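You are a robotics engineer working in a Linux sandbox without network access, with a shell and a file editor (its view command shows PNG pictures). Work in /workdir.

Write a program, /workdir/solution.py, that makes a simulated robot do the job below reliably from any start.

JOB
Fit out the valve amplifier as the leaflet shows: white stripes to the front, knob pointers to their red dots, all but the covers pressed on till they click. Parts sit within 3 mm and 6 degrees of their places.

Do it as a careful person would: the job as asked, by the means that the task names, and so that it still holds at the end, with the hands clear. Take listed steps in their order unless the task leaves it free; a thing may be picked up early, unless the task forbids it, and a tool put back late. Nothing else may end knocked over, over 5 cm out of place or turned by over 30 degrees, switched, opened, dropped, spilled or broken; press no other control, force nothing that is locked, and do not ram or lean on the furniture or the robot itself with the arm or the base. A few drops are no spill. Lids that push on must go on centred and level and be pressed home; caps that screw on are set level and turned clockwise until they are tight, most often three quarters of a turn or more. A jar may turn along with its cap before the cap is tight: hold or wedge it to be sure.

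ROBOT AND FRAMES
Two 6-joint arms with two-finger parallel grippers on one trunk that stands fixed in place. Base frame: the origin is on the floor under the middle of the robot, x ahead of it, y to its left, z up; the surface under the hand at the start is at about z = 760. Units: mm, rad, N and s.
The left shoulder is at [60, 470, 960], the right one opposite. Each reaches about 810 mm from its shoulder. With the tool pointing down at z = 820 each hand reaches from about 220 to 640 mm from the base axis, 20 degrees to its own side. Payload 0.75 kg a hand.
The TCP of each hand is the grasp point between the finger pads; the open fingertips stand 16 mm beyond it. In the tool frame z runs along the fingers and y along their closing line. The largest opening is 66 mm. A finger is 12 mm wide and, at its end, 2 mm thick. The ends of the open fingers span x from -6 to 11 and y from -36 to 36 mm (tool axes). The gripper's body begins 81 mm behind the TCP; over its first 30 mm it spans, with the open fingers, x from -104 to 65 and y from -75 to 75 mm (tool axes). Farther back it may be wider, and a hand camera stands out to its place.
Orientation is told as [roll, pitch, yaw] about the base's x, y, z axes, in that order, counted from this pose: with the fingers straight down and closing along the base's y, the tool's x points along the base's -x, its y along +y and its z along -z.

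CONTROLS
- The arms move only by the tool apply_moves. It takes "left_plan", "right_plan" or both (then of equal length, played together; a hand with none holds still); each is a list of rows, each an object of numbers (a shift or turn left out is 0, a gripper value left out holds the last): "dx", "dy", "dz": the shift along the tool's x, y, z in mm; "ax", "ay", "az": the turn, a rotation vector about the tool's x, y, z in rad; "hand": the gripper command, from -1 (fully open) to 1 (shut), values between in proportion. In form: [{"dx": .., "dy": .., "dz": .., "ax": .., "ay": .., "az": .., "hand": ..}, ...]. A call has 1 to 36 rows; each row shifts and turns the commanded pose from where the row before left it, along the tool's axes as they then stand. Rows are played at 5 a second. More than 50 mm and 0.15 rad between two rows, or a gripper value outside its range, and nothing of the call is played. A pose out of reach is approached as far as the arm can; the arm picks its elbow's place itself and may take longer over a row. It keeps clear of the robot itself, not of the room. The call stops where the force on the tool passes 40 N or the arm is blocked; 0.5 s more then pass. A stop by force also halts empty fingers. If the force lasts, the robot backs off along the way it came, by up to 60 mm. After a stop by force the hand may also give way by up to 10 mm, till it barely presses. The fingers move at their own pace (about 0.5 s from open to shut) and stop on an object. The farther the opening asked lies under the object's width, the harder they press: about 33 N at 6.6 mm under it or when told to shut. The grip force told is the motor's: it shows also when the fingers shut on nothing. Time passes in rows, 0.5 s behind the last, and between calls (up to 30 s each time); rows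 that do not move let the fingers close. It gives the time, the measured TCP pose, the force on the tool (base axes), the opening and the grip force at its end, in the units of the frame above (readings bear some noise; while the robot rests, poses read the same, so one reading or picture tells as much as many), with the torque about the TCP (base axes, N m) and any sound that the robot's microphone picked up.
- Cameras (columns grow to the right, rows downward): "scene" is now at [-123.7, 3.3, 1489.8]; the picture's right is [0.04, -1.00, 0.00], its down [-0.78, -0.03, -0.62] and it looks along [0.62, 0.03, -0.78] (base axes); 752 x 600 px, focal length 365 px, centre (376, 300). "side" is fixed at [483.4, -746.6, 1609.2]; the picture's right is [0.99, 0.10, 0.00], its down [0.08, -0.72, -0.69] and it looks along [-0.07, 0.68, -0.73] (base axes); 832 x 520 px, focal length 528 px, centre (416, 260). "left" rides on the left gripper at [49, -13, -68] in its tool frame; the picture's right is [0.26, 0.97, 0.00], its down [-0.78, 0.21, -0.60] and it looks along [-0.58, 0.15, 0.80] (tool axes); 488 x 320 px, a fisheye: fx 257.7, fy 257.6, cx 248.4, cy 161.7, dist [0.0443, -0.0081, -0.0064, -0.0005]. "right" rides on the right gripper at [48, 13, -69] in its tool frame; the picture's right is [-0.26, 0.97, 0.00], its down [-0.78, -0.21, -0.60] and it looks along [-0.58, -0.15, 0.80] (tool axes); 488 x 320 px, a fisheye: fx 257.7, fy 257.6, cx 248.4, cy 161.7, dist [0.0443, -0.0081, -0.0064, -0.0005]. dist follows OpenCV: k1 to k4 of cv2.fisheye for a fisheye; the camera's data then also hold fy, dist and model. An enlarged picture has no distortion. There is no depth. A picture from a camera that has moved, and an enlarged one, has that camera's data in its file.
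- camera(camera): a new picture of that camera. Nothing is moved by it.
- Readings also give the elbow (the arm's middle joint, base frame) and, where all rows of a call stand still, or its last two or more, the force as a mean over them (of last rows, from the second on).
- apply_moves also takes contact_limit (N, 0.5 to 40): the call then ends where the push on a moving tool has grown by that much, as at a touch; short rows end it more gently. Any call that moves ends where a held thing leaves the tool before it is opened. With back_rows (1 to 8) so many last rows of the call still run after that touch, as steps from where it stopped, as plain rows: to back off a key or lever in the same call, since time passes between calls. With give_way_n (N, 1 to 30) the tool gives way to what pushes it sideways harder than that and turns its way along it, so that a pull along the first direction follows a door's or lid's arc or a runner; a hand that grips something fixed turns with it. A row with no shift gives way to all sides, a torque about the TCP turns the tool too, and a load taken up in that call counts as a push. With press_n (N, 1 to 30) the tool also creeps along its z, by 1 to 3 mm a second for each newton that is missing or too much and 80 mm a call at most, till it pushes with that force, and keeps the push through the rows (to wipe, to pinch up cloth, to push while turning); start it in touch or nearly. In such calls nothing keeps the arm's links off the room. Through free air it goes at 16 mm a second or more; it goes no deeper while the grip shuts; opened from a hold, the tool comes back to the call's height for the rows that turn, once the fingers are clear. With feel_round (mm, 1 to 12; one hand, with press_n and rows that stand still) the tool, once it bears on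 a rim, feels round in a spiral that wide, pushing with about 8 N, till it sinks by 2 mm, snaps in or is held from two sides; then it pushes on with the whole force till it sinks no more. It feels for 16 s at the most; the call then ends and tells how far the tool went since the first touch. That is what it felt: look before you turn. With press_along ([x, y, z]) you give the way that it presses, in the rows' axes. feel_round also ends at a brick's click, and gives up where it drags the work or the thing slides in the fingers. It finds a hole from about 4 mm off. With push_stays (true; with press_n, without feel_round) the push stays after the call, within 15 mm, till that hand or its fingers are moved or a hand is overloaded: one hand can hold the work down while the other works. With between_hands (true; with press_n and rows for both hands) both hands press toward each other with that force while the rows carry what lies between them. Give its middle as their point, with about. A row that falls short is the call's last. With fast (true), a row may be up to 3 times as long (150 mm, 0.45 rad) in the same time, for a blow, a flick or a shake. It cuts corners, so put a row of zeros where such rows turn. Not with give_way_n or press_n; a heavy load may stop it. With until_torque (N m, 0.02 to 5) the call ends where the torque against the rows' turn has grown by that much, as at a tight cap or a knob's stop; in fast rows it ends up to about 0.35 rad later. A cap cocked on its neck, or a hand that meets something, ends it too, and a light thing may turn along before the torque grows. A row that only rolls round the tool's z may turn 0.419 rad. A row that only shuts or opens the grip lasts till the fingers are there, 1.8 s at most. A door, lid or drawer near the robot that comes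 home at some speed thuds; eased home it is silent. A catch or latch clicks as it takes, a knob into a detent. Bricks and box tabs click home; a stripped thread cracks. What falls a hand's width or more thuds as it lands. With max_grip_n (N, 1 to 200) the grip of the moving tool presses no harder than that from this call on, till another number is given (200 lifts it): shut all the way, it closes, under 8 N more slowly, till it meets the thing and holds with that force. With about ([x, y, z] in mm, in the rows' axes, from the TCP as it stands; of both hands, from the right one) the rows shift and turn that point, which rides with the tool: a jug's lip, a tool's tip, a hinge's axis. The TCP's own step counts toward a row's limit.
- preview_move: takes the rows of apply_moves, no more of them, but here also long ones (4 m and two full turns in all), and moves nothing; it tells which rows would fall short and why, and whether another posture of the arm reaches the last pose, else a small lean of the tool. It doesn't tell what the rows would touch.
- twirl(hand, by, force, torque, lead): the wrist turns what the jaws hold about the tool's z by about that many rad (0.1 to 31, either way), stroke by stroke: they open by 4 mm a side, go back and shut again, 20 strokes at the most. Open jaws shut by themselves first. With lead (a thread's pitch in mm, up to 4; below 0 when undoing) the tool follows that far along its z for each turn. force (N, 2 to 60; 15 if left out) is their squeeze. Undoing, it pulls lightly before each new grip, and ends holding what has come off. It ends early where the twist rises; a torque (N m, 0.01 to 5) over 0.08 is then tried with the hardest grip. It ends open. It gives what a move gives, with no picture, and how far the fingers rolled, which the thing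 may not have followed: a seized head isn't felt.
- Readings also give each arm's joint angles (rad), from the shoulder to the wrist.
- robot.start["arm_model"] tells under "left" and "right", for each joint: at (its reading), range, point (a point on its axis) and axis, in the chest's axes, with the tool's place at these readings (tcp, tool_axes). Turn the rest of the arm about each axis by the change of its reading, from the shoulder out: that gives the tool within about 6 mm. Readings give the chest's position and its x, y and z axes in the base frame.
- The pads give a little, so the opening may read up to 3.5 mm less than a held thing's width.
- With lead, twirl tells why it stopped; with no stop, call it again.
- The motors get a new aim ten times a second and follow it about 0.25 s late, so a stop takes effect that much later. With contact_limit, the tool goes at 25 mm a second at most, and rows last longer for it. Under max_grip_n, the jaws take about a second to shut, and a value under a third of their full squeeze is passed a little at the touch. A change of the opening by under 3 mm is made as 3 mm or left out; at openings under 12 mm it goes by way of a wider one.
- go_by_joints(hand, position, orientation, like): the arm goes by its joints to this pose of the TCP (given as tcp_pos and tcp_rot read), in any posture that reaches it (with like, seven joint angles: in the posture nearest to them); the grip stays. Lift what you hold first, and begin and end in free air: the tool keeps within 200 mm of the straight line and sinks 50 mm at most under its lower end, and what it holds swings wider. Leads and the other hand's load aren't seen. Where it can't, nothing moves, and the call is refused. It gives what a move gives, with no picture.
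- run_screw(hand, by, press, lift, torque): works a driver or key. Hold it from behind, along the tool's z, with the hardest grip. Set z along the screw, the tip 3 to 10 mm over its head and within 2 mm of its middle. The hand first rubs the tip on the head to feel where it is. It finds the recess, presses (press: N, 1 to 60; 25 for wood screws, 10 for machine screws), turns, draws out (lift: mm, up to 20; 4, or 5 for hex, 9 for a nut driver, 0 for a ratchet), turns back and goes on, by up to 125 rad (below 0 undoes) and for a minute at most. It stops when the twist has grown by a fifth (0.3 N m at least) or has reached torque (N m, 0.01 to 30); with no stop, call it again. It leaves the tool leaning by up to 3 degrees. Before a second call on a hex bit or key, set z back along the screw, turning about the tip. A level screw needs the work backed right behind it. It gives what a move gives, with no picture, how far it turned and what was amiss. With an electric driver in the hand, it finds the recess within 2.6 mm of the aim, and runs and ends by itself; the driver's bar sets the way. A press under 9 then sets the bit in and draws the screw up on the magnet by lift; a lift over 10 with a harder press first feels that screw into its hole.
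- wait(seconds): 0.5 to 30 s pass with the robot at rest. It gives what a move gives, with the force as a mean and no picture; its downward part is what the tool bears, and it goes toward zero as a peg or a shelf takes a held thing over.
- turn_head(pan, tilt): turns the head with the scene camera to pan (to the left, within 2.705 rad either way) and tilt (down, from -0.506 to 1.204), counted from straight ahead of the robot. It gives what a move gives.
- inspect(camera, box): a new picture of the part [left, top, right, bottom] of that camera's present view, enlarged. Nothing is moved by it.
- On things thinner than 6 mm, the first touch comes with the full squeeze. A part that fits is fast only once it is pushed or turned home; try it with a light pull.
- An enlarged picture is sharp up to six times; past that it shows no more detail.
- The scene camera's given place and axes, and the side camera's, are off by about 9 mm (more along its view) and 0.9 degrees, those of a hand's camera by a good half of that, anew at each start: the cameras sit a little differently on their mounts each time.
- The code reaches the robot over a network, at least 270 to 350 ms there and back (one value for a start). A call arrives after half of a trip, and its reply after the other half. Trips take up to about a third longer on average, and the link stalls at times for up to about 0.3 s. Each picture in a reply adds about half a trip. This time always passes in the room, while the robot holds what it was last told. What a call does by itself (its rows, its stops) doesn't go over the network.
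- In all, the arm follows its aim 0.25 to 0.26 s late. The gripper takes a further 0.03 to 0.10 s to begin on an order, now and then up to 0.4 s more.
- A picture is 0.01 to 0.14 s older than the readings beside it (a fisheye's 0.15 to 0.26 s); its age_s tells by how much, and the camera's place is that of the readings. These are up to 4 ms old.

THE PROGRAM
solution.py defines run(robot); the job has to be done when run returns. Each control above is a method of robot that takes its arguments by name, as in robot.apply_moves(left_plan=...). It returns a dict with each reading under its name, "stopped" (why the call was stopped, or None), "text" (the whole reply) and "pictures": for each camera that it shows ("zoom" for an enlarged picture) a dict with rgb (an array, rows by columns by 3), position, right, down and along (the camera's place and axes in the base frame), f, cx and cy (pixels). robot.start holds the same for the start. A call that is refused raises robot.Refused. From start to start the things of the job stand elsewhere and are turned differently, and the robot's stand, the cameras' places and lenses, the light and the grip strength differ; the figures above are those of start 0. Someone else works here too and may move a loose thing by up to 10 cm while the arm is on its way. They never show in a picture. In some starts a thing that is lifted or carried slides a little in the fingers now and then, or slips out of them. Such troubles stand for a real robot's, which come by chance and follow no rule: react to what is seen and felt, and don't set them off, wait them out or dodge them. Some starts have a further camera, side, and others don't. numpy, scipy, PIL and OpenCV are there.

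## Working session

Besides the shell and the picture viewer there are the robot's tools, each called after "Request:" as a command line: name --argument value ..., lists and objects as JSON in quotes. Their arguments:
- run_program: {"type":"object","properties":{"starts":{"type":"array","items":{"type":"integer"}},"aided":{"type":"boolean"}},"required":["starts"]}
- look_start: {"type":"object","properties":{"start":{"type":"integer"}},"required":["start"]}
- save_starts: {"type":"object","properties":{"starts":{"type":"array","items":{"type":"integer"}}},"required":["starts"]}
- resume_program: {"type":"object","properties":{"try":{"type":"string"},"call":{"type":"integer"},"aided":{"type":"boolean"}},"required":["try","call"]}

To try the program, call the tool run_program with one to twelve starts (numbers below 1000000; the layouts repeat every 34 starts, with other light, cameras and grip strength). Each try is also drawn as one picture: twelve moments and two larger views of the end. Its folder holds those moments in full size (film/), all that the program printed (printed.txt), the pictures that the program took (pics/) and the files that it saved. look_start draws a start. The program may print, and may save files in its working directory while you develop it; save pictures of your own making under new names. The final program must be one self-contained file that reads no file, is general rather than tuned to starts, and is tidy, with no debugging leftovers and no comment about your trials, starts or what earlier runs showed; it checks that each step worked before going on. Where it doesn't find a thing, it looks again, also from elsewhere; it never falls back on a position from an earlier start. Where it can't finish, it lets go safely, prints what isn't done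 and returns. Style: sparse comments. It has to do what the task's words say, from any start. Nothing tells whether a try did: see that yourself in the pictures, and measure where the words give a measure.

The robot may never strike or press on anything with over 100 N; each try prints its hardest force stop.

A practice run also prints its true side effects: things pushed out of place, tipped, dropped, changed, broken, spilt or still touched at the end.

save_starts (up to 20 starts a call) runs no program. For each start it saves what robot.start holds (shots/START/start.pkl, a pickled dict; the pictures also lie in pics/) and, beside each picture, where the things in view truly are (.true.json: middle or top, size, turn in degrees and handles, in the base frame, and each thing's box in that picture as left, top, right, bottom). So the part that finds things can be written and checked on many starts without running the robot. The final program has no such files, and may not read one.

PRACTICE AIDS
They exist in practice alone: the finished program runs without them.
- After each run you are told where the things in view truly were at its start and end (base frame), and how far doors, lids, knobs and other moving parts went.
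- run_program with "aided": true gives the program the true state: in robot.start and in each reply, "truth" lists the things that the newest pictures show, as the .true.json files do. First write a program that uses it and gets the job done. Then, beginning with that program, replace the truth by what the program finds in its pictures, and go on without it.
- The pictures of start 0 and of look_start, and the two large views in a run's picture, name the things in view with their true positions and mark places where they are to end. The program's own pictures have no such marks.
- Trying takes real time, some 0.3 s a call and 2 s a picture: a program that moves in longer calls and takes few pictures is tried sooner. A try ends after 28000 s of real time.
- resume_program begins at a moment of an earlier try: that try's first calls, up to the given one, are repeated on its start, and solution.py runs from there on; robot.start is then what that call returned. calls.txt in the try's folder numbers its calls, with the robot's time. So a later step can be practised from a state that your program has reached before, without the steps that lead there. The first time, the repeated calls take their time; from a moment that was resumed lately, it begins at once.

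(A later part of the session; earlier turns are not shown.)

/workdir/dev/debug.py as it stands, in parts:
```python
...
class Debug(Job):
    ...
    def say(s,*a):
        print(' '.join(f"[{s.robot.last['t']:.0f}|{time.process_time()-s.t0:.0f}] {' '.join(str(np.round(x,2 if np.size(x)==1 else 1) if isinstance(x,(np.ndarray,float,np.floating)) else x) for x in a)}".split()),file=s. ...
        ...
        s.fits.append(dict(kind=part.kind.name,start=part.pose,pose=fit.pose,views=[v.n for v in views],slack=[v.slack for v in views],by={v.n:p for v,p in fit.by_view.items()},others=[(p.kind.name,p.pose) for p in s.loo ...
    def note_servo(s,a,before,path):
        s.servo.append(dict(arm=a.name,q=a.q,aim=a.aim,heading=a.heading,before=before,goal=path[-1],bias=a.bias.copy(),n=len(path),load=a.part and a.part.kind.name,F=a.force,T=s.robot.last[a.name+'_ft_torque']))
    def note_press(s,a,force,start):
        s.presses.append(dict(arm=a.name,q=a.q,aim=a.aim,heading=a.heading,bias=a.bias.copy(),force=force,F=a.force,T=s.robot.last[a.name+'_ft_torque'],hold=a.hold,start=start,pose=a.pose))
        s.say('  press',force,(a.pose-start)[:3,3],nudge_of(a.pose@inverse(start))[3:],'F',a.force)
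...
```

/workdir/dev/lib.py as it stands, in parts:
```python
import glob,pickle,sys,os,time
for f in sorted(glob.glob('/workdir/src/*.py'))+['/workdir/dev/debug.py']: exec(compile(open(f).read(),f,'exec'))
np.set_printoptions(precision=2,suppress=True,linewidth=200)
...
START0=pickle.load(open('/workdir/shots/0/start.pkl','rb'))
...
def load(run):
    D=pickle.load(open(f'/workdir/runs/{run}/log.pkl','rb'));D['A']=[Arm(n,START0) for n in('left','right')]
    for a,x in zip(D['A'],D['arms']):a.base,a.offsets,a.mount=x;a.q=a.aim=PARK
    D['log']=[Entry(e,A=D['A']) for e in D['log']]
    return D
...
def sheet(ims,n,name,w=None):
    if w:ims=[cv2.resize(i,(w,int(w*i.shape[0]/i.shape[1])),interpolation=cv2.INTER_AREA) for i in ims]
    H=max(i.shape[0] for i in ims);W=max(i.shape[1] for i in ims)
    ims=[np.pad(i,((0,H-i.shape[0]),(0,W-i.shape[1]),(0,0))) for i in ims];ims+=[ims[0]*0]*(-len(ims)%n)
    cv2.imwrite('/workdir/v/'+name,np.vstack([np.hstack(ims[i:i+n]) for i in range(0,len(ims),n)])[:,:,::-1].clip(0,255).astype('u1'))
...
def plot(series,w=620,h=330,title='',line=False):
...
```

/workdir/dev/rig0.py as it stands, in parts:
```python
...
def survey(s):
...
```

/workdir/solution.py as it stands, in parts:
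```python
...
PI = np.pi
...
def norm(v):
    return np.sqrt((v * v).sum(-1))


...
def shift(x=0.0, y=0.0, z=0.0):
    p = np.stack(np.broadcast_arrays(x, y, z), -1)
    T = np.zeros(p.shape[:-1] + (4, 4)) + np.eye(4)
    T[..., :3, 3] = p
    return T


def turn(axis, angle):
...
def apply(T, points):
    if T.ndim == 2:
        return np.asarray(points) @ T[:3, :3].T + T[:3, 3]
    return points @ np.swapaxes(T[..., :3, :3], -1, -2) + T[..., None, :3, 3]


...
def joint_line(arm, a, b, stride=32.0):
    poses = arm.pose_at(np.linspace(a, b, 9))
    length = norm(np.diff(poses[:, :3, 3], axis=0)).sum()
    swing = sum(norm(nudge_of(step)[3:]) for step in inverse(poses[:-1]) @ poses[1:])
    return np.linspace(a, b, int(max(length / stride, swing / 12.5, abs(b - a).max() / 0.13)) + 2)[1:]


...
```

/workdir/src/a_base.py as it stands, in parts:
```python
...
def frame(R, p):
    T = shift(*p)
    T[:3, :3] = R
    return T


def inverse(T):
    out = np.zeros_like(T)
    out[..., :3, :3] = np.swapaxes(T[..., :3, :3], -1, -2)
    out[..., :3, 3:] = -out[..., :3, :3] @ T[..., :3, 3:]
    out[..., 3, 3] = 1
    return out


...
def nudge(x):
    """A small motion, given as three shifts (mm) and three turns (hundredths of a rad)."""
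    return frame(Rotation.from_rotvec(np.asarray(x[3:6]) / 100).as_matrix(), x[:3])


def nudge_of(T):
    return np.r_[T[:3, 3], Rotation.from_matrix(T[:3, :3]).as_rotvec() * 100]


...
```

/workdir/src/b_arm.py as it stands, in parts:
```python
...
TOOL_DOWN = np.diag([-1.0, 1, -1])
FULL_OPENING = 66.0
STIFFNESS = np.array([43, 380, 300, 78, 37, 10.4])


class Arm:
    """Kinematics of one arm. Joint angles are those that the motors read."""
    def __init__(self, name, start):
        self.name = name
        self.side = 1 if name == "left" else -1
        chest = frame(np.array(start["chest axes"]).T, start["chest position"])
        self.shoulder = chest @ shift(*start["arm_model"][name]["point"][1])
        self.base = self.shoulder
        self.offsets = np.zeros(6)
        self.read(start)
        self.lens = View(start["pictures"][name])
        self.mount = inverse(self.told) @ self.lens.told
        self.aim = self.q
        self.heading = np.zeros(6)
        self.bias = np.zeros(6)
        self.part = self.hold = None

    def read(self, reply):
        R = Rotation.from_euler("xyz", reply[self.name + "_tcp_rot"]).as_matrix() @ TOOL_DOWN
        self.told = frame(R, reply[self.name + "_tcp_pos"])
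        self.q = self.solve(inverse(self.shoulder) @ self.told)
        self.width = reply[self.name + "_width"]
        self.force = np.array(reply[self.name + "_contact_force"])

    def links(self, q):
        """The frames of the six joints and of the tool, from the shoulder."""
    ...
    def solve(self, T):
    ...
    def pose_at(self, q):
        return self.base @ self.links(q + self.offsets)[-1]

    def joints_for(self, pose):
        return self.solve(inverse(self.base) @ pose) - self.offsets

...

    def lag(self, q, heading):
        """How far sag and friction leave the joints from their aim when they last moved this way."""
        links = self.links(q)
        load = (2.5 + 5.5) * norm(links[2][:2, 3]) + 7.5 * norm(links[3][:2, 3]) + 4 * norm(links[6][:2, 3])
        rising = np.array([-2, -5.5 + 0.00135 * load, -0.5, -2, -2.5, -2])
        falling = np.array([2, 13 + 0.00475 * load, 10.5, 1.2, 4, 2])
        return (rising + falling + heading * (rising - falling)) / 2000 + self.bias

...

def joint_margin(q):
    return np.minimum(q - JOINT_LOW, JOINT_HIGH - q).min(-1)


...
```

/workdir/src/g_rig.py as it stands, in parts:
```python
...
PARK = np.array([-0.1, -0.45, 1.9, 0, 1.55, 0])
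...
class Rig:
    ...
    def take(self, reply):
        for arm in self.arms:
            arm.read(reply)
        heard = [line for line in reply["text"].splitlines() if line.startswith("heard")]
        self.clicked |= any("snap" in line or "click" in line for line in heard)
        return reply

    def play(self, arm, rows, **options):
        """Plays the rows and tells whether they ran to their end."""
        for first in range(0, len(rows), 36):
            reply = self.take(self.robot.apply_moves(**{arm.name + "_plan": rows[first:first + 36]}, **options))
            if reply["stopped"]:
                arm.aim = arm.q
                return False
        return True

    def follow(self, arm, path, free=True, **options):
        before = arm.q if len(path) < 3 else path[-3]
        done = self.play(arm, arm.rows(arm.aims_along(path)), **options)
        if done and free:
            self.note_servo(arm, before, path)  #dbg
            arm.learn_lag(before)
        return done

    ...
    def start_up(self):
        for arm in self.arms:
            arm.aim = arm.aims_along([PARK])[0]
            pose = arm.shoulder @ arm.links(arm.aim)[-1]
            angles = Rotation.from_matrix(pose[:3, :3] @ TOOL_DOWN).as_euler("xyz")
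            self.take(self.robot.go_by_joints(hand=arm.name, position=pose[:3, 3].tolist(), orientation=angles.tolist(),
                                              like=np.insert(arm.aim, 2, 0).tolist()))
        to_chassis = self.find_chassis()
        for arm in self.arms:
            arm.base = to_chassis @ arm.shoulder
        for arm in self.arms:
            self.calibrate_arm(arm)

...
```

View /workdir/v/s.png

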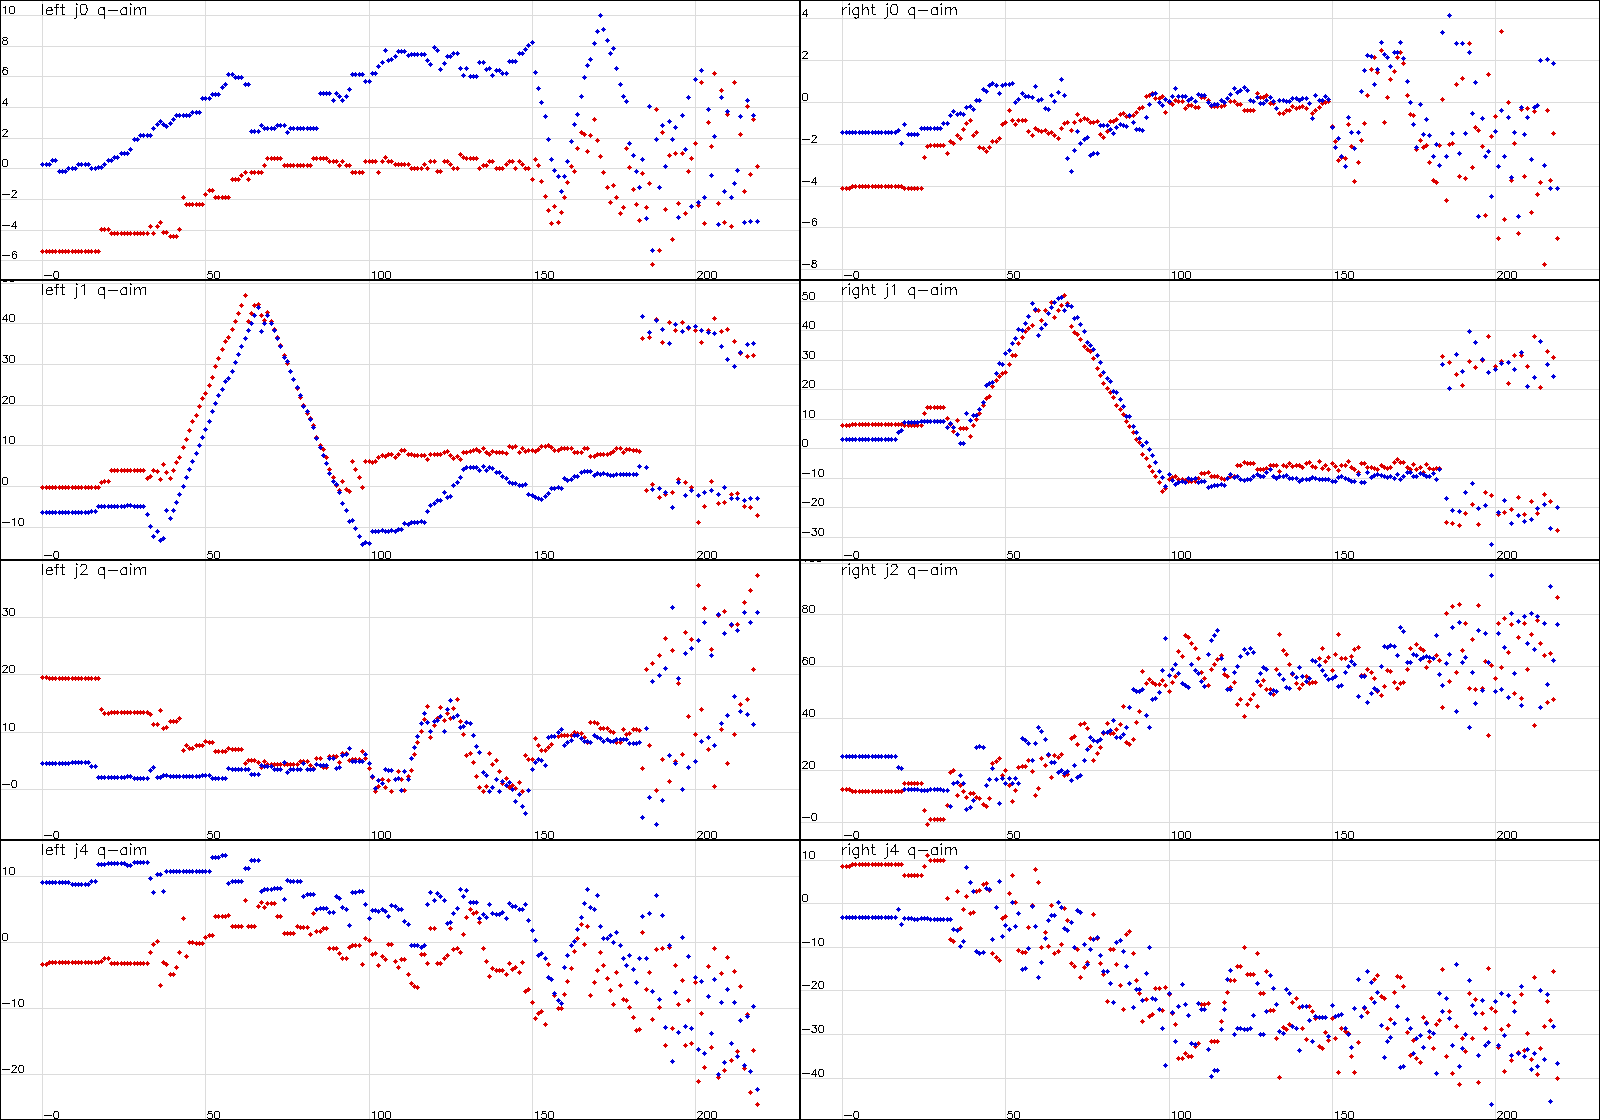

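```bash
cd /workdir && cat > /tmp/p.py <<'EOF'
exec(open('/workdir/dev/lib.py').read())
Ls=[pickle.load(open(f'runs/012_start{k}/log.pkl','rb')) for k in(0,3)];ims=[]
A={n:Arm(n,START0) for n in('left','right')}
def sim(L,h,H):
    a=A[h];fk=lambda q:a.links(q)[-1];C=fk(L[0][h]['aim']);out=[L[0][h]['aim']]
    for p,l in zip(L,L[1:]):
        D=inverse(fk(p[h]['aim']))@fk(l[h]['aim']);M=fk(p[h]['q'])
        if H=='meas axes':
            N=M@D;C=frame(N[:3,:3]@M[:3,:3].T@C[:3,:3],C[:3,3]+N[:3,3]-M[:3,3])
        if H=='conj':C=M@D@inverse(M)@C
        if H=='round':
            n={'away':2,'back':3,'backstill':3}.get(l['tag'],1);qs=np.linspace(p[h]['aim'],l[h]['aim'],n+1)
            for u,v in zip(qs,qs[1:]):C=C@nudge(nudge_of(inverse(fk(u))@fk(v)).round(1))
        out.append(a.solve(C))
    return np.array(out)
for H in('meas axes','conj','round'):
  for h in('left','right'):
    ser=[]
    for L in Ls:
        q=np.array([l[h]['q'] for l in L]);n=np.arange(len(L));a=np.array([l[h]['aim'] for l in L])
        ser.append((n,(q-a)[:,2]*1000))
    ser.append((n,(sim(L,h,H)-a)[:,2]*1000))
    ims.append(plot(ser,w=800,h=280,title=f'{h} {H} j2'))
sheet(ims,2,'s.png')
EOF
python3 /tmp/p.py; sed -n 36,44p runs/012_start0/calls.txt | cut -c1-400
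```

```text
36 46.5 s apply_moves
37 47.6 s apply_moves
38 48.7 s apply_moves
39 49.8 s apply_moves
40 50.8 s apply_moves
41 52.0 s apply_moves
42 53.1 s apply_moves
43 54.2 s apply_moves
44 55.3 s apply_moves
```

View /workdir/v/s.png

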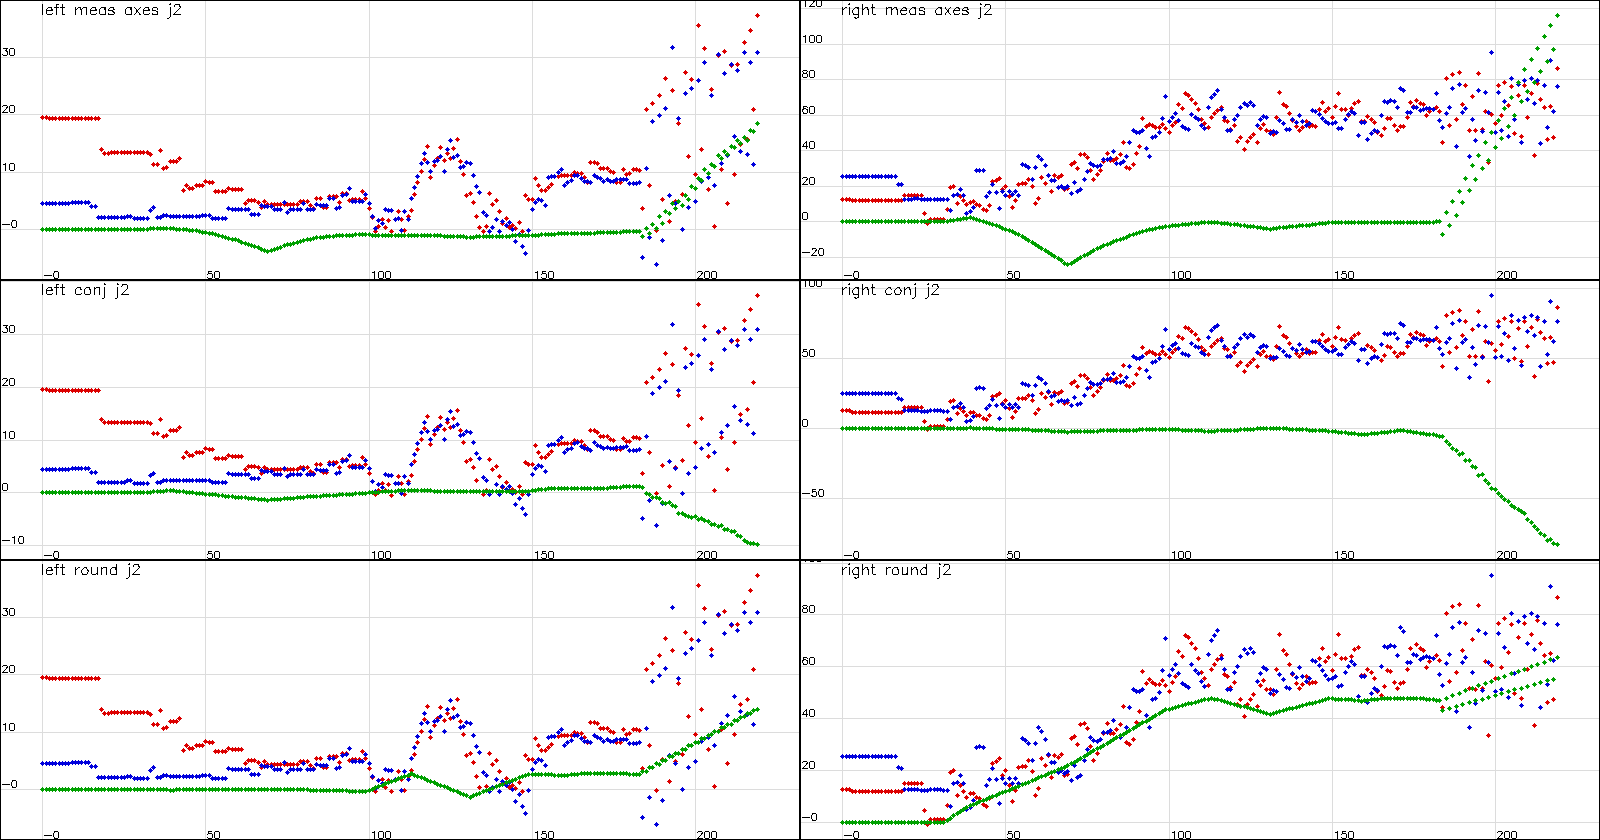

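```bash
cd /workdir
python3 - <<'EOF'
import re
s=open('/workdir/src/b_arm.py').read()
a=s.index('    def lag(self, q, heading):');b=s.index('def joint_margin')
s=s[:a]+'''    def jacobian(self, q, point):
        """How each joint moves a point (given from the shoulder) and turns the tool, as a nudge per rad."""
        links = np.array(self.links(q)[:6])
        axes = np.where(ROLLS[:, None], -self.side * links[:, :3, 2], links[:, :3, 1])
        return np.c_[np.cross(axes, point - links[:, :3, 3]), 100 * axes].T

    def lag_terms(self, q, heading):
        """The regressors for how far sag and friction leave the joints from their aims."""
        links = self.links(q + 0.001 * np.eye(7, 6))
        energy = sum(weight * links[k][:, 2] @ [*centre, 1] for k, weight, centre in WEIGHTS)
        load = energy[6] - energy[:6]
        return np.hstack([np.diag(term) for term in (np.ones(6), load, -heading, -heading * abs(load))]) / 1000

    def lag(self, q, heading):
        return self.lag_terms(q, heading) @ self.lag_model

    def restart(self, command):
        """The robot has set its commanded pose anew, to about this one."""
        self.command = command
        spread = self.jacobian(self.q, np.zeros(3)) * 0.004
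        self.doubt[:6], self.doubt[:, :6] = 0, 0
        self.doubt[:6, :6] = spread @ spread.T

    def learn_lag(self):
        """A Kalman update of the lag model and the commanded pose from where a free move has ended."""
        moving = abs(self.heading) == 1
        effect = np.c_[np.linalg.inv(self.jacobian(self.q, np.zeros(3))), self.lag_terms(self.q, self.heading)][moving]
        jitter = (np.linalg.inv(self.jacobian(self.q, self.command[:3, 3])) * JITTER)[moving]
        surprise = (self.q - self.aim - self.lag(self.q, self.heading))[moving]
        weight = np.linalg.inv(effect @ self.doubt @ effect.T + jitter @ jitter.T + 1e-6 * np.eye(len(surprise)))
        gain = self.doubt @ effect.T @ weight * min(1, 15 / (surprise @ weight @ surprise + 1e-9))
        self.command = nudge(gain[:6] @ surprise) @ self.command
        self.lag_model = self.lag_model + gain[6:] @ surprise
        self.doubt = self.doubt - gain @ effect @ self.doubt

    def strain(self, q, point, force):
        """How far the aims must lie beyond the joints for this point of the tool to exert a force."""
        return force @ self.base[:3, :3] @ self.jacobian(q, apply(self.links(q)[-1], point))[:3] / STIFFNESS / 1000

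    @property
    def aim(self):
        return self.solve(self.command)

    def rows(self, aims):
        """Turns joint aims into rows of apply_moves, rounded as the robot rounds them."""
        rows = []
        for aim in aims:
            parts = 2
            while parts > 1:
                way = nudge_of(inverse(self.command) @ self.links(aim)[-1])
                parts = int(max(norm(way[:3]) / 49, norm(way[3:]) / 14.7)) + 1
                step = (way / parts).round(1)
                self.command = self.command @ nudge(step)
                rows.append(dict(zip(("dx", "dy", "dz", "ax", "ay", "az"), (step / [1, 1, 1, 100, 100, 100]).tolist())))
        return rows

    def aims_along(self, path):
        aims = []
        for q, step in zip(path, np.diff(np.r_[[self.q], path], axis=0)):
            self.heading = np.clip(step / CREEP, -1, 1) if step.any() else self.heading
            aims.append(q - self.lag(q, self.heading))
        return aims


'''+s[b:]
s=s.replace('''        self.aim = self.q
        self.heading = np.zeros(6)
        self.bias = np.zeros(6)
''','''        self.heading = np.zeros(6)
        self.lag_model = LAG_MODEL.ravel()
        self.doubt = np.diag(np.r_[np.zeros(6), LAG_SPREAD.ravel()] ** 2)
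        self.restart(self.links(self.q)[-1])
''')
s=s.replace('''STIFFNESS = np.array([43, 380, 300, 78, 37, 10.4])
''','''ROLLS = np.array([True, False, False, True, False, True])
STIFFNESS = np.array([43, 380, 300, 78, 37, 10.4])
# Link, weight (N) and centre of mass.
WEIGHTS = ((1, 7.8, (42, 0, 210)), (2, 7.2, (0, 0, 190)), (4, 1.1, (0, 0, 45)), (5, 5.9, (-25, 0, 110)))
# By joint, in mrad: offset, sag per N m of weight, friction, and friction per N m of weight.
LAG_MODEL = np.array([[0, 3.7, 0, 0, 0, 0], [0, 3, 2, 10, 10, 0], [3, 9, 5, 2, 3, 2], [0, 1.7, 1, 0, 0, 0]])
LAG_SPREAD = np.array([[2, 4, 3, 2, 2, 2], [0, 1, 1, 10, 10, 10], [2, 4, 3, 2, 2, 2], [0, 1, 1, 3, 3, 0]])
JITTER = np.array([0.7, 0.7, 0.7, 0.25, 0.25, 0.25])
CREEP = np.array([2, 0.4, 1, 2, 2, 2]) / 1000
''')
open('/workdir/src/b_arm.py','w').write(s)
s=open('/workdir/src/g_rig.py').read()
s=s.replace('''                arm.aim = arm.q
''','''                arm.restart(arm.links(arm.q)[-1])
''')
s=s.replace('''        before = arm.q if len(path) < 3 else path[-3]
''','').replace('self.note_servo(arm, before, path)','self.note_servo(arm, path)').replace('arm.learn_lag(before)','arm.learn_lag()')
s=s.replace('''            arm.aim = arm.aims_along([PARK])[0]
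            pose = arm.shoulder @ arm.links(arm.aim)[-1]
''','''            command = arm.links(arm.aims_along([PARK])[0])[-1]
            pose = arm.shoulder @ command
''').replace('''like=np.insert(arm.aim, 2, 0).tolist()))
''','''like=np.insert(PARK, 2, 0).tolist()))
            arm.restart(command)
''')
open('/workdir/src/g_rig.py','w').write(s)
s=open('/workdir/dev/debug.py').read()
s=s.replace("def note_servo(s,a,before,path):","def note_servo(s,a,path):").replace("before=before,goal=path[-1],bias=a.bias.copy(),","step=path[-1]-path[max(len(path)-2,0)],goal=path[-1],model=a.lag_model.copy(),t=s.robot.last['t'],err=nudge_of(inverse(a.pose_at(path[-1]))@a.pose),werr=(a.pose-a.pose_at(path[-1]))[:3,3],").replace("bias=a.bias.copy(),force","model=a.lag_model.copy(),force")
open('/workdir/dev/debug.py','w').write(s)
EOF
cat > dev/e8.py <<'EOF'
def run(robot):
    s=Debug(robot);L=[];rng=np.random.default_rng(int(robot.start['left_tcp_pos'][0]*10))
    def both(paths,tag):
        plans={a.name+'_plan':a.rows(a.aims_along(p)) for a,p in zip(s.arms,paths)};n=max(map(len,plans.values()))
        plans={k:[{}]*(n-len(v))+v for k,v in plans.items()}
        for i in range(0,n,36):r=s.take(s.robot.apply_moves(**{k:v[i:i+36] for k,v in plans.items()}))
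        L.append(dict(tag=tag,t=r['t'],stopped=r['stopped'],**{a.name:dict(q=a.q,aim=a.aim,goal=p[-1],step=p[-1]-p[-2],heading=a.heading,J=r[a.name+'_joint angles'],F=a.force,T=r[a.name+'_ft_torque']) for a,p in zip(s.arms,paths)}))
    try:
        for a in s.arms:
            c=a.links(PARK)[-1];pose=a.shoulder@c
            s.take(s.robot.go_by_joints(hand=a.name,position=pose[:3,3].tolist(),orientation=Rotation.from_matrix(pose[:3,:3]@TOOL_DOWN).as_euler("xyz").tolist(),like=np.insert(PARK,2,0).tolist()));a.restart(c)
        for i in range(45):
            Ts=[]
            for a in s.arms:
                while True:
                    T=shift(rng.uniform(280,660),a.side*rng.uniform(190,400),rng.uniform(980,1040))@turn(2,rng.uniform(-PI,PI))@turn(1,PI-abs(rng.normal()*.7))@turn(2,rng.uniform(-PI,PI))
                    q=a.joints_for(shift(z=np.array([0,60]))@T)
                    if joint_margin(q).min()>.1 and abs(q[:,3]).max()<1.6 and T[2,2]<0 and a.side*(T[1,3]-200*T[1,2])>150 and T[0,3]-150*T[0,2]<600 and T[0,3]<600:break
                Ts.append(T)
            both([joint_line(a,a.q,a.joints_for(shift(z=50)@T)) for a,T in zip(s.arms,Ts)],'travel')
            for z,n,tag in((12,6,'down'),(3,3,'near'),(-5,4,'probe'),(25,5,'up')):
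                both([np.linspace(a.q,a.joints_for(shift(z=z)@T),n+1)[1:] for a,T in zip(s.arms,Ts)],tag)
    except Exception:s.say(traceback.format_exc());raise
    finally:pickle.dump(L,open('log.pkl','wb'))
EOF
cat src/*.py dev/debug.py dev/e8.py > solution.py
```

```text
(no output)
```

Request:
run_program --starts '[0,3,10,32]' --aided true

```text
start 0: the program ran to its end; ended at 563 s after 231 calls; force stops 0; side effects: none; picture: runs/013_start0/film.png
truly, at the start (base frame, mm): transformer cover middle [468.0, -145.0, 792.0], turned -88.0 degrees; transformer cover middle [473.0, -255.0, 792.0], turned -88.0 degrees; power valve middle [276.0, 414.0, 811.0], turned -82.0 degrees; power valve middle [379.0, 355.0, 811.0], turned -82.0 degrees; power valve middle [389.0, 284.0, 811.0], turned -82.0 degrees; power valve middle [473.0, 368.0, 811.0], turned -82.0 degrees; driver valve middle [295.0, 271.0, 799.0], turned -82.0 degrees; driver valve middle [370.0, 427.0, 799.0], turned -82.0 degrees; rectifier valve middle [483.0, 297.0, 817.0], turned -82.0 degrees; capacitor middle [251.0, 337.0, 783.0], turned -51.0 degrees; capacitor middle [320.0, 346.0, 783.0], turned 100.0 degrees; valve shield middle [362.0, -170.0, 786.0], turned -157.0 degrees; valve shield middle [373.0, -318.0, 786.0], turned 60.0 degrees; amplifier knob middle [296.0, -140.0, 776.0], turned -107.0 degrees; amplifier knob middle [286.0, -208.0, 776.0], turned -88.0 degrees; amplifier knob middle [289.0, -278.0, 776.0], turned -88.0 degrees
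truly, at the end (base frame, mm): transformer cover middle [468.0, -145.0, 792.0], turned -88.0 degrees; transformer cover middle [473.0, -255.0, 792.0], turned -88.0 degrees; power valve middle [276.0, 414.0, 811.0], turned -82.0 degrees; power valve middle [379.0, 355.0, 811.0], turned -82.0 degrees; power valve middle [389.0, 284.0, 811.0], turned -82.0 degrees; power valve middle [473.0, 368.0, 811.0], turned -82.0 degrees; driver valve middle [295.0, 271.0, 799.0], turned -82.0 degrees; driver valve middle [370.0, 427.0, 799.0], turned -82.0 degrees; rectifier valve middle [483.0, 297.0, 817.0], turned -82.0 degrees; capacitor middle [251.0, 337.0, 783.0], turned -51.0 degrees; capacitor middle [320.0, 346.0, 783.0], turned 100.0 degrees; valve shield middle [362.0, -170.0, 786.0], turned -157.0 degrees; valve shield middle [373.0, -318.0, 786.0], turned 60.0 degrees; amplifier knob middle [296.0, -140.0, 776.0], turned -107.0 degrees; amplifier knob middle [286.0, -208.0, 776.0], turned -88.0 degrees; amplifier knob middle [289.0, -278.0, 776.0], turned -88.0 degrees

start 3: the program ran to its end; ended at 574 s after 230 calls; force stops 0; side effects: none; picture: runs/013_start3/film.png
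truly, at the start (base frame, mm): transformer cover middle [474.0, -333.0, 792.0], turned -105.0 degrees; transformer cover middle [474.0, -424.0, 792.0], turned -89.0 degrees; power valve middle [286.0, 266.0, 811.0], turned -87.0 degrees; power valve middle [368.0, 190.0, 811.0], turned -65.0 degrees; power valve middle [387.0, 126.0, 811.0], turned -87.0 degrees; power valve middle [479.0, 202.0, 811.0], turned -87.0 degrees; driver valve middle [292.0, 122.0, 799.0], turned -87.0 degrees; driver valve middle [381.0, 270.0, 799.0], turned -87.0 degrees; rectifier valve middle [482.0, 130.0, 817.0], turned -87.0 degrees; capacitor middle [259.0, 171.0, 783.0], turned -132.0 degrees; capacitor middle [505.0, 280.0, 783.0], turned -160.0 degrees; valve shield middle [387.0, -263.0, 786.0], turned -110.0 degrees; valve shield middle [366.0, -483.0, 786.0], turned 0.0 degrees; amplifier knob middle [287.0, -301.0, 776.0], turned -89.0 degrees; amplifier knob middle [270.0, -351.0, 776.0], turned -66.0 degrees; amplifier knob middle [289.0, -441.0, 776.0], turned -89.0 degrees
truly, at the end (base frame, mm): transformer cover middle [474.0, -333.0, 792.0], turned -105.0 degrees; transformer cover middle [474.0, -424.0, 792.0], turned -89.0 degrees; power valve middle [286.0, 266.0, 811.0], turned -87.0 degrees; power valve middle [368.0, 190.0, 811.0], turned -65.0 degrees; power valve middle [387.0, 126.0, 811.0], turned -87.0 degrees; power valve middle [479.0, 202.0, 811.0], turned -87.0 degrees; driver valve middle [292.0, 122.0, 799.0], turned -87.0 degrees; driver valve middle [381.0, 270.0, 799.0], turned -87.0 degrees; rectifier valve middle [482.0, 130.0, 817.0], turned -87.0 degrees; capacitor middle [259.0, 171.0, 783.0], turned -132.0 degrees; capacitor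 middle [505.0, 280.0, 783.0], turned -160.0 degrees; valve shield middle [387.0, -263.0, 786.0], turned -110.0 degrees; valve shield middle [366.0, -483.0, 786.0], turned 0.0 degrees; amplifier knob middle [287.0, -301.0, 776.0], turned -89.0 degrees; amplifier knob middle [270.0, -351.0, 776.0], turned -66.0 degrees; amplifier knob middle [289.0, -441.0, 776.0], turned -89.0 degrees

start 10: the program ran to its end; ended at 584 s after 229 calls; force stops 0; side effects: none; picture: runs/013_start10/film.png
truly, at the start (base frame, mm): transformer cover middle [587.0, -231.0, 792.0], turned -101.0 degrees; transformer cover middle [566.0, -339.0, 792.0], turned -101.0 degrees; power valve middle [414.0, 376.0, 811.0], turned -88.0 degrees; power valve middle [511.0, 307.0, 811.0], turned -88.0 degrees; power valve middle [467.0, 246.0, 783.0], turned 163.0 degrees; power valve middle [606.0, 310.0, 811.0], turned -88.0 degrees; driver valve middle [425.0, 249.0, 799.0], turned -158.0 degrees; driver valve middle [509.0, 379.0, 799.0], turned -88.0 degrees; rectifier valve middle [608.0, 238.0, 817.0], turned -88.0 degrees; capacitor middle [416.0, 304.0, 801.0], turned -88.0 degrees; capacitor middle [611.0, 398.0, 803.0], turned -156.0 degrees; valve shield middle [513.0, -186.0, 786.0], turned 73.0 degrees; valve shield middle [475.0, -374.0, 786.0], turned -3.0 degrees; amplifier knob middle [409.0, -181.0, 776.0], turned -101.0 degrees; amplifier knob middle [395.0, -250.0, 776.0], turned -101.0 degrees; amplifier knob middle [382.0, -318.0, 776.0], turned -101.0 degrees
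truly, at the end (base frame, mm): transformer cover middle [587.0, -231.0, 792.0], turned -101.0 degrees; transformer cover middle [566.0, -339.0, 792.0], turned -101.0 degrees; power valve middle [414.0, 376.0, 811.0], turned -88.0 degrees; power valve middle [511.0, 307.0, 811.0], turned -88.0 degrees; power valve middle [467.0, 246.0, 783.0], turned 163.0 degrees; power valve middle [606.0, 310.0, 811.0], turned -88.0 degrees; driver valve middle [425.0, 249.0, 799.0], turned -158.0 degrees; driver valve middle [509.0, 379.0, 799.0], turned -88.0 degrees; rectifier valve middle [608.0, 238.0, 817.0], turned -88.0 degrees; capacitor middle [416.0, 304.0, 801.0], turned -88.0 degrees; capacitor middle [611.0, 398.0, 803.0], turned -156.0 degrees; valve shield middle [513.0, -186.0, 786.0], turned 73.0 degrees; valve shield middle [475.0, -374.0, 786.0], turned -3.0 degrees; amplifier knob middle [409.0, -181.0, 776.0], turned -101.0 degrees; amplifier knob middle [395.0, -250.0, 776.0], turned -101.0 degrees; amplifier knob middle [382.0, -318.0, 776.0], turned -101.0 degrees

start 32: the program ran to its end; ended at 588 s after 233 calls; force stops 0; side effects: none; picture: runs/013_start32/film.png
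truly, at the start (base frame, mm): transformer cover middle [481.0, -155.0, 792.0], turned -92.0 degrees; transformer cover middle [492.0, -278.0, 792.0], turned 157.0 degrees; power valve middle [295.0, 443.0, 811.0], turned -93.0 degrees; power valve middle [386.0, 366.0, 811.0], turned -93.0 degrees; power valve middle [382.0, 294.0, 811.0], turned -93.0 degrees; power valve middle [481.0, 361.0, 811.0], turned -93.0 degrees; driver valve middle [287.0, 299.0, 799.0], turned -93.0 degrees; driver valve middle [390.0, 438.0, 799.0], turned -93.0 degrees; rectifier valve middle [477.0, 289.0, 817.0], turned -93.0 degrees; capacitor middle [436.0, 444.0, 783.0], turned -79.0 degrees; capacitor middle [432.0, 350.0, 783.0], turned 96.0 degrees; valve shield middle [405.0, -181.0, 786.0], turned -47.0 degrees; valve shield middle [381.0, -309.0, 786.0], turned -125.0 degrees; amplifier knob middle [298.0, -159.0, 776.0], turned -99.0 degrees; amplifier knob middle [294.0, -204.0, 776.0], turned -92.0 degrees; amplifier knob middle [292.0, -274.0, 776.0], turned -92.0 degrees
truly, at the end (base frame, mm): transformer cover middle [481.0, -155.0, 792.0], turned -92.0 degrees; transformer cover middle [492.0, -278.0, 792.0], turned 157.0 degrees; power valve middle [295.0, 443.0, 811.0], turned -93.0 degrees; power valve middle [386.0, 366.0, 811.0], turned -93.0 degrees; power valve middle [382.0, 294.0, 811.0], turned -93.0 degrees; power valve middle [481.0, 361.0, 811.0], turned -93.0 degrees; driver valve middle [287.0, 299.0, 799.0], turned -93.0 degrees; driver valve middle [390.0, 438.0, 799.0], turned -93.0 degrees; rectifier valve middle [477.0, 289.0, 817.0], turned -93.0 degrees; capacitor middle [436.0, 444.0, 783.0], turned -79.0 degrees; capacitor middle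 [432.0, 350.0, 783.0], turned 96.0 degrees; valve shield middle [405.0, -181.0, 786.0], turned -47.0 degrees; valve shield middle [381.0, -309.0, 786.0], turned -125.0 degrees; amplifier knob middle [298.0, -159.0, 776.0], turned -99.0 degrees; amplifier knob middle [294.0, -204.0, 776.0], turned -92.0 degrees; amplifier knob middle [292.0, -274.0, 776.0], turned -92.0 degrees
```

```bash
cd /workdir && cat runs/013_*/notes.txt | cut -c1-250 | head; cat > /tmp/p.py <<'EOF'
exec(open('/workdir/dev/lib.py').read())
Ls=[pickle.load(open(f'runs/013_start{k}/log.pkl','rb')) for k in(0,3,10,32)];ims=[]
A={n:Arm(n,START0) for n in('left','right')}
P=[];RES=[]
for j in range(6):
  ser=[];out=[]
  for L in Ls:
    for h in A:
        a=A[h];d=[l[h] for l in L if abs(l[h]['step'][j])>0.002]
        Xm=np.array([a.lag_terms(x['q'],x['heading'])[j,j::6]*1000 for x in d]);y=np.array([(x['q']-x['aim'])[j]*1000 for x in d])
        sg=np.array([norm((np.linalg.inv(a.jacobian(x['q'],a.links(x['q'])[-1][:3,3]))*JITTER)[j])*1000 for x in d])
        th=np.linalg.lstsq(Xm/sg[:,None],y/sg,rcond=None)[0];out.append(np.r_[th,np.std((y-Xm@th)/sg),np.median(sg),len(y)])
        ser.append((Xm[:,1],y))
  print('j',j);print(np.array(out).round(1))
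  ims.append(plot(ser[:4],w=800,h=380,title=f'j{j}'))
sheet(ims,2,'s.png')
EOF
python3 /tmp/p.py
```

```text
j 0
[[-0.7  0.   3.3  0.   0.9  2.2 44. ]
 [ 0.9  0.   3.7  0.   1.   2.3 43. ]
 [-0.4  0.   3.1  0.   1.2  2.3 40. ]
 [-0.8  0.   3.4  0.   1.2  2.3 42. ]
 [ 0.1  0.   3.   0.   0.8  2.2 43. ]
 [-0.   0.   3.7  0.   0.8  2.4 41. ]
 [ 0.   0.   2.9  0.   0.9  2.3 45. ]
 [ 0.5  0.   2.8  0.   0.6  2.1 45. ]]
j 1
[[  3.5   2.8   9.7   1.6   1.    2.9 130. ]
 [  2.4   3.1   9.    1.7   0.8   2.8 126. ]
 [  5.4   2.5   9.4   1.5   1.1   2.9 124. ]
 [  3.6   2.6  10.3   1.3   1.1   2.8 151. ]
 [  1.6   3.1   8.5   1.5   0.9   2.8 134. ]
 [  3.3   3.1   9.2   1.7   0.9   2.8 132. ]
 [  3.2   2.8   9.2   1.5   0.9   2.8 136. ]
 [  4.    2.7   9.5   1.7   0.8   2.9 119. ]]
j 2
[[ 13.9  -2.    6.8   0.4   1.    4.2 222. ]
 [ -1.    2.3  11.5  -0.9   0.8   3.9 225. ]
 [  1.6   1.5   9.8  -0.3   1.    4.  220. ]
 [ -4.9   3.4  12.9  -1.2   1.    4.1 222. ]
 [ -5.5   3.7   9.3  -0.3   0.8   3.9 221. ]
 [ -5.8   3.4  12.1  -1.    0.8   3.9 222. ]
 [ -7.3   4.5   2.6   1.4   0.8   4.1 222. ]
 [  0.5   1.7   4.    1.2   0.8   4.5 221. ]]
j 3
[[ -0.5   7.7   3.9   0.4   1.1   3.   77. ]
 [ -0.1  10.9   4.3   0.2   1.1   2.7  85. ]
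 [  0.2  11.    3.9  -0.8   1.    2.8  86. ]
 [  0.3  11.9   2.9   0.3   1.    3.3 100. ]
 [ -1.   10.4   3.9   0.1   1.    3.2  97. ]
 [  0.3  15.8   2.6   2.1   1.    3.4  96. ]
 [  0.   12.5   3.6   1.9   0.9   3.4  93. ]
 [  0.4  11.1   3.    2.7   1.    2.8  80. ]]
j 4
[[  0.1   4.3   3.8   1.5   1.    3.9 222. ]
 [ -1.2   3.5   4.4  -1.7   0.9   3.7 223. ]
 [ -0.9   5.4   4.8  -0.7   1.    3.7 219. ]
 [ -0.    4.1   4.3  -1.8   0.9   3.8 220. ]
 [ -0.7   2.3   4.    1.8   0.9   3.9 222. ]
 [  1.2   2.4   4.   -0.5   0.9   3.8 222. ]
 [ -2.    0.6   3.7   6.5   0.9   3.9 220. ]
 [  0.1   6.4   4.2  -0.6   0.9   4.  224. ]]
j 5
[[ -2.2  34.4   4.9  -3.2   0.9   3.9 156. ]
 [ -0.2  20.8   5.1 -17.7   0.9   3.8 149. ]
 [  0.6   9.3   5.1 -27.2   1.1   4.  164. ]
 [  0.2   6.9   4.1  -8.6   1.    4.2 161. ]
 [  0.7  17.4   4.7  -4.9   1.    4.  177. ]
 [  2.1  15.4   5.1  -3.1   1.    3.8 177. ]
 [  2.4  17.5   4.9 -18.4   1.1   3.9 158. ]
 [ -1.    3.2   4.7 -27.9   0.9   3.7 152. ]]
```

View /workdir/v/s.png

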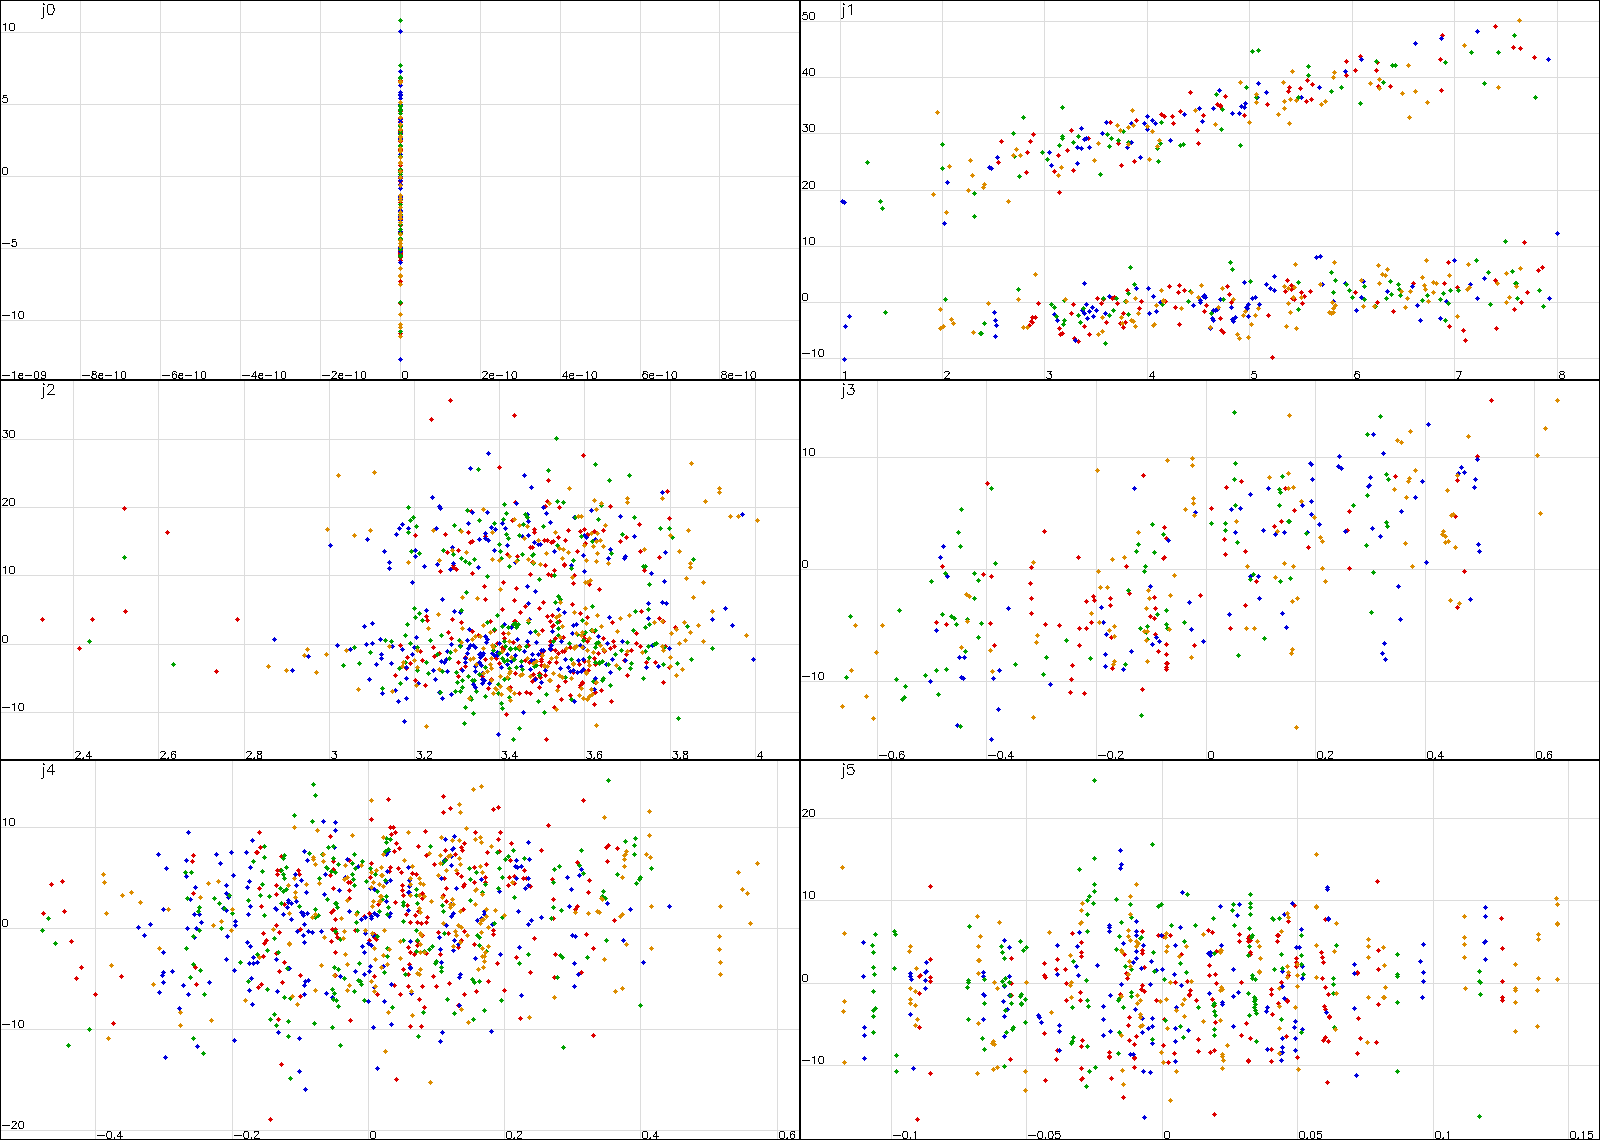

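```bash
cd /workdir && cat > /tmp/p.py <<'EOF'
exec(open('/workdir/dev/lib.py').read())
Ls=[pickle.load(open(f'runs/013_start{k}/log.pkl','rb')) for k in(0,3,10,32)];ims=[]
A={n:Arm(n,START0) for n in('left','right')}
D=[dict(l[h],a=A[h],tag=l['tag'],prev=p[h]) for L in Ls for h in A for p,l in zip(L,L[1:])]
for d in D:
    a=d['a'];d['J6']=a.jacobian(d['q'],a.links(d['q'])[-1][:3,3]);d['sg']=norm(np.linalg.inv(d['J6'])*JITTER)*1000;d['X']=a.lag_terms(d['q'],d['heading'])*1000
tags=('travel','down','near','probe','up')
for t in tags:
    E=np.array([d['J6']@(d['q']-d['goal']) for d in D if d['tag']==t]);print(t,'mean',E.mean(0),'sd',E.std(0))
for j in range(6):
    print('joint',j)
    for t in tags:
        d=[x for x in D if x['tag']==t and abs(x['heading'][j])==1]
        if len(d)<25:continue
        cols=[0,1,2,3] if j==1 else [1,2]
        Xm=np.array([x['X'][j,j::6][cols] for x in d]);y=np.array([(x['q']-x['aim'])[j]*1000 for x in d]);sg=np.array([x['sg'][j] for x in d])
        th=np.linalg.lstsq(Xm/sg[:,None],y/sg,rcond=None)[0];print('  ',t,len(d),th.round(2),np.std((y-Xm@th)/sg).round(2))
    d=[x for x in D if x['tag'] in('near','probe','down') and abs(x['goal']-x['prev']['q'])[j]<.02]
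    ims.append(plot([([(x['goal']-x['prev']['q'])[j]*1000 for x in d if x['tag']==t],[(x['q']-x['prev']['q'])[j]*1000 for x in d if x['tag']==t]) for t in('near','probe','down') if any(x['tag']==t for x in d)],w=530,h=400,title=f'j{j} moved vs asked'))
sheet(ims,3,'s.png')
EOF
python3 /tmp/p.py
```

```text
travel mean [ 0.1   0.08  0.21 -0.   -0.15  0.02] sd [0.8  0.84 0.96 0.38 0.38 0.47]
down mean [-0.18  0.19  0.21  0.03  0.02  0.05] sd [0.6  0.66 0.92 0.26 0.33 0.36]
near mean [-0.19  0.17 -0.04  0.03  0.07  0.06] sd [0.53 0.55 0.8  0.24 0.27 0.35]
probe mean [-0.22  0.16 -0.04  0.01  0.09  0.04] sd [0.53 0.56 0.82 0.24 0.27 0.35]
up mean [ 0.26  0.02  0.61 -0.01 -0.29  0.01] sd [0.63 0.59 0.84 0.3  0.34 0.37]
joint 0
   travel 332 [0.   3.19] 0.96
joint 1
   travel 346 [4.62 2.59 9.39 1.51] 1.08
   down 334 [3.74 2.81 9.69 1.42] 0.93
   near 324 [3.39 3.08 8.28 1.91] 0.84
   probe 316 [ 5.62  2.58 11.02  1.29] 0.82
   up 342 [3.96 2.8  7.74 1.82] 0.97
joint 2
   travel 344 [1.92 8.85] 1.02
   down 360 [1.68 7.34] 0.89
   near 360 [ 2.84 11.02] 0.9
   probe 359 [ 2.82 10.82] 0.88
   up 360 [2.57 6.3 ] 0.87
joint 3
   travel 337 [12.84  3.81] 1.09
   down 120 [11.    2.73] 1.01
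   near 85 [9.37 4.32] 0.99
   probe 60 [9.76 3.93] 0.82
   up 107 [8.32 2.49] 1.0
joint 4
   travel 331 [5.4  4.66] 1.01
   down 360 [3.73 3.83] 0.97
   near 359 [2.59 3.75] 0.98
   probe 356 [2.4  3.87] 0.95
   up 360 [3.54 4.34] 0.95
joint 5
   travel 351 [9.98 5.9 ] 1.02
   down 273 [13.72  3.29] 1.07
   near 230 [14.66  3.64] 0.96
   probe 184 [7.99 4.13] 0.96
   up 248 [19.    3.78] 1.08
```

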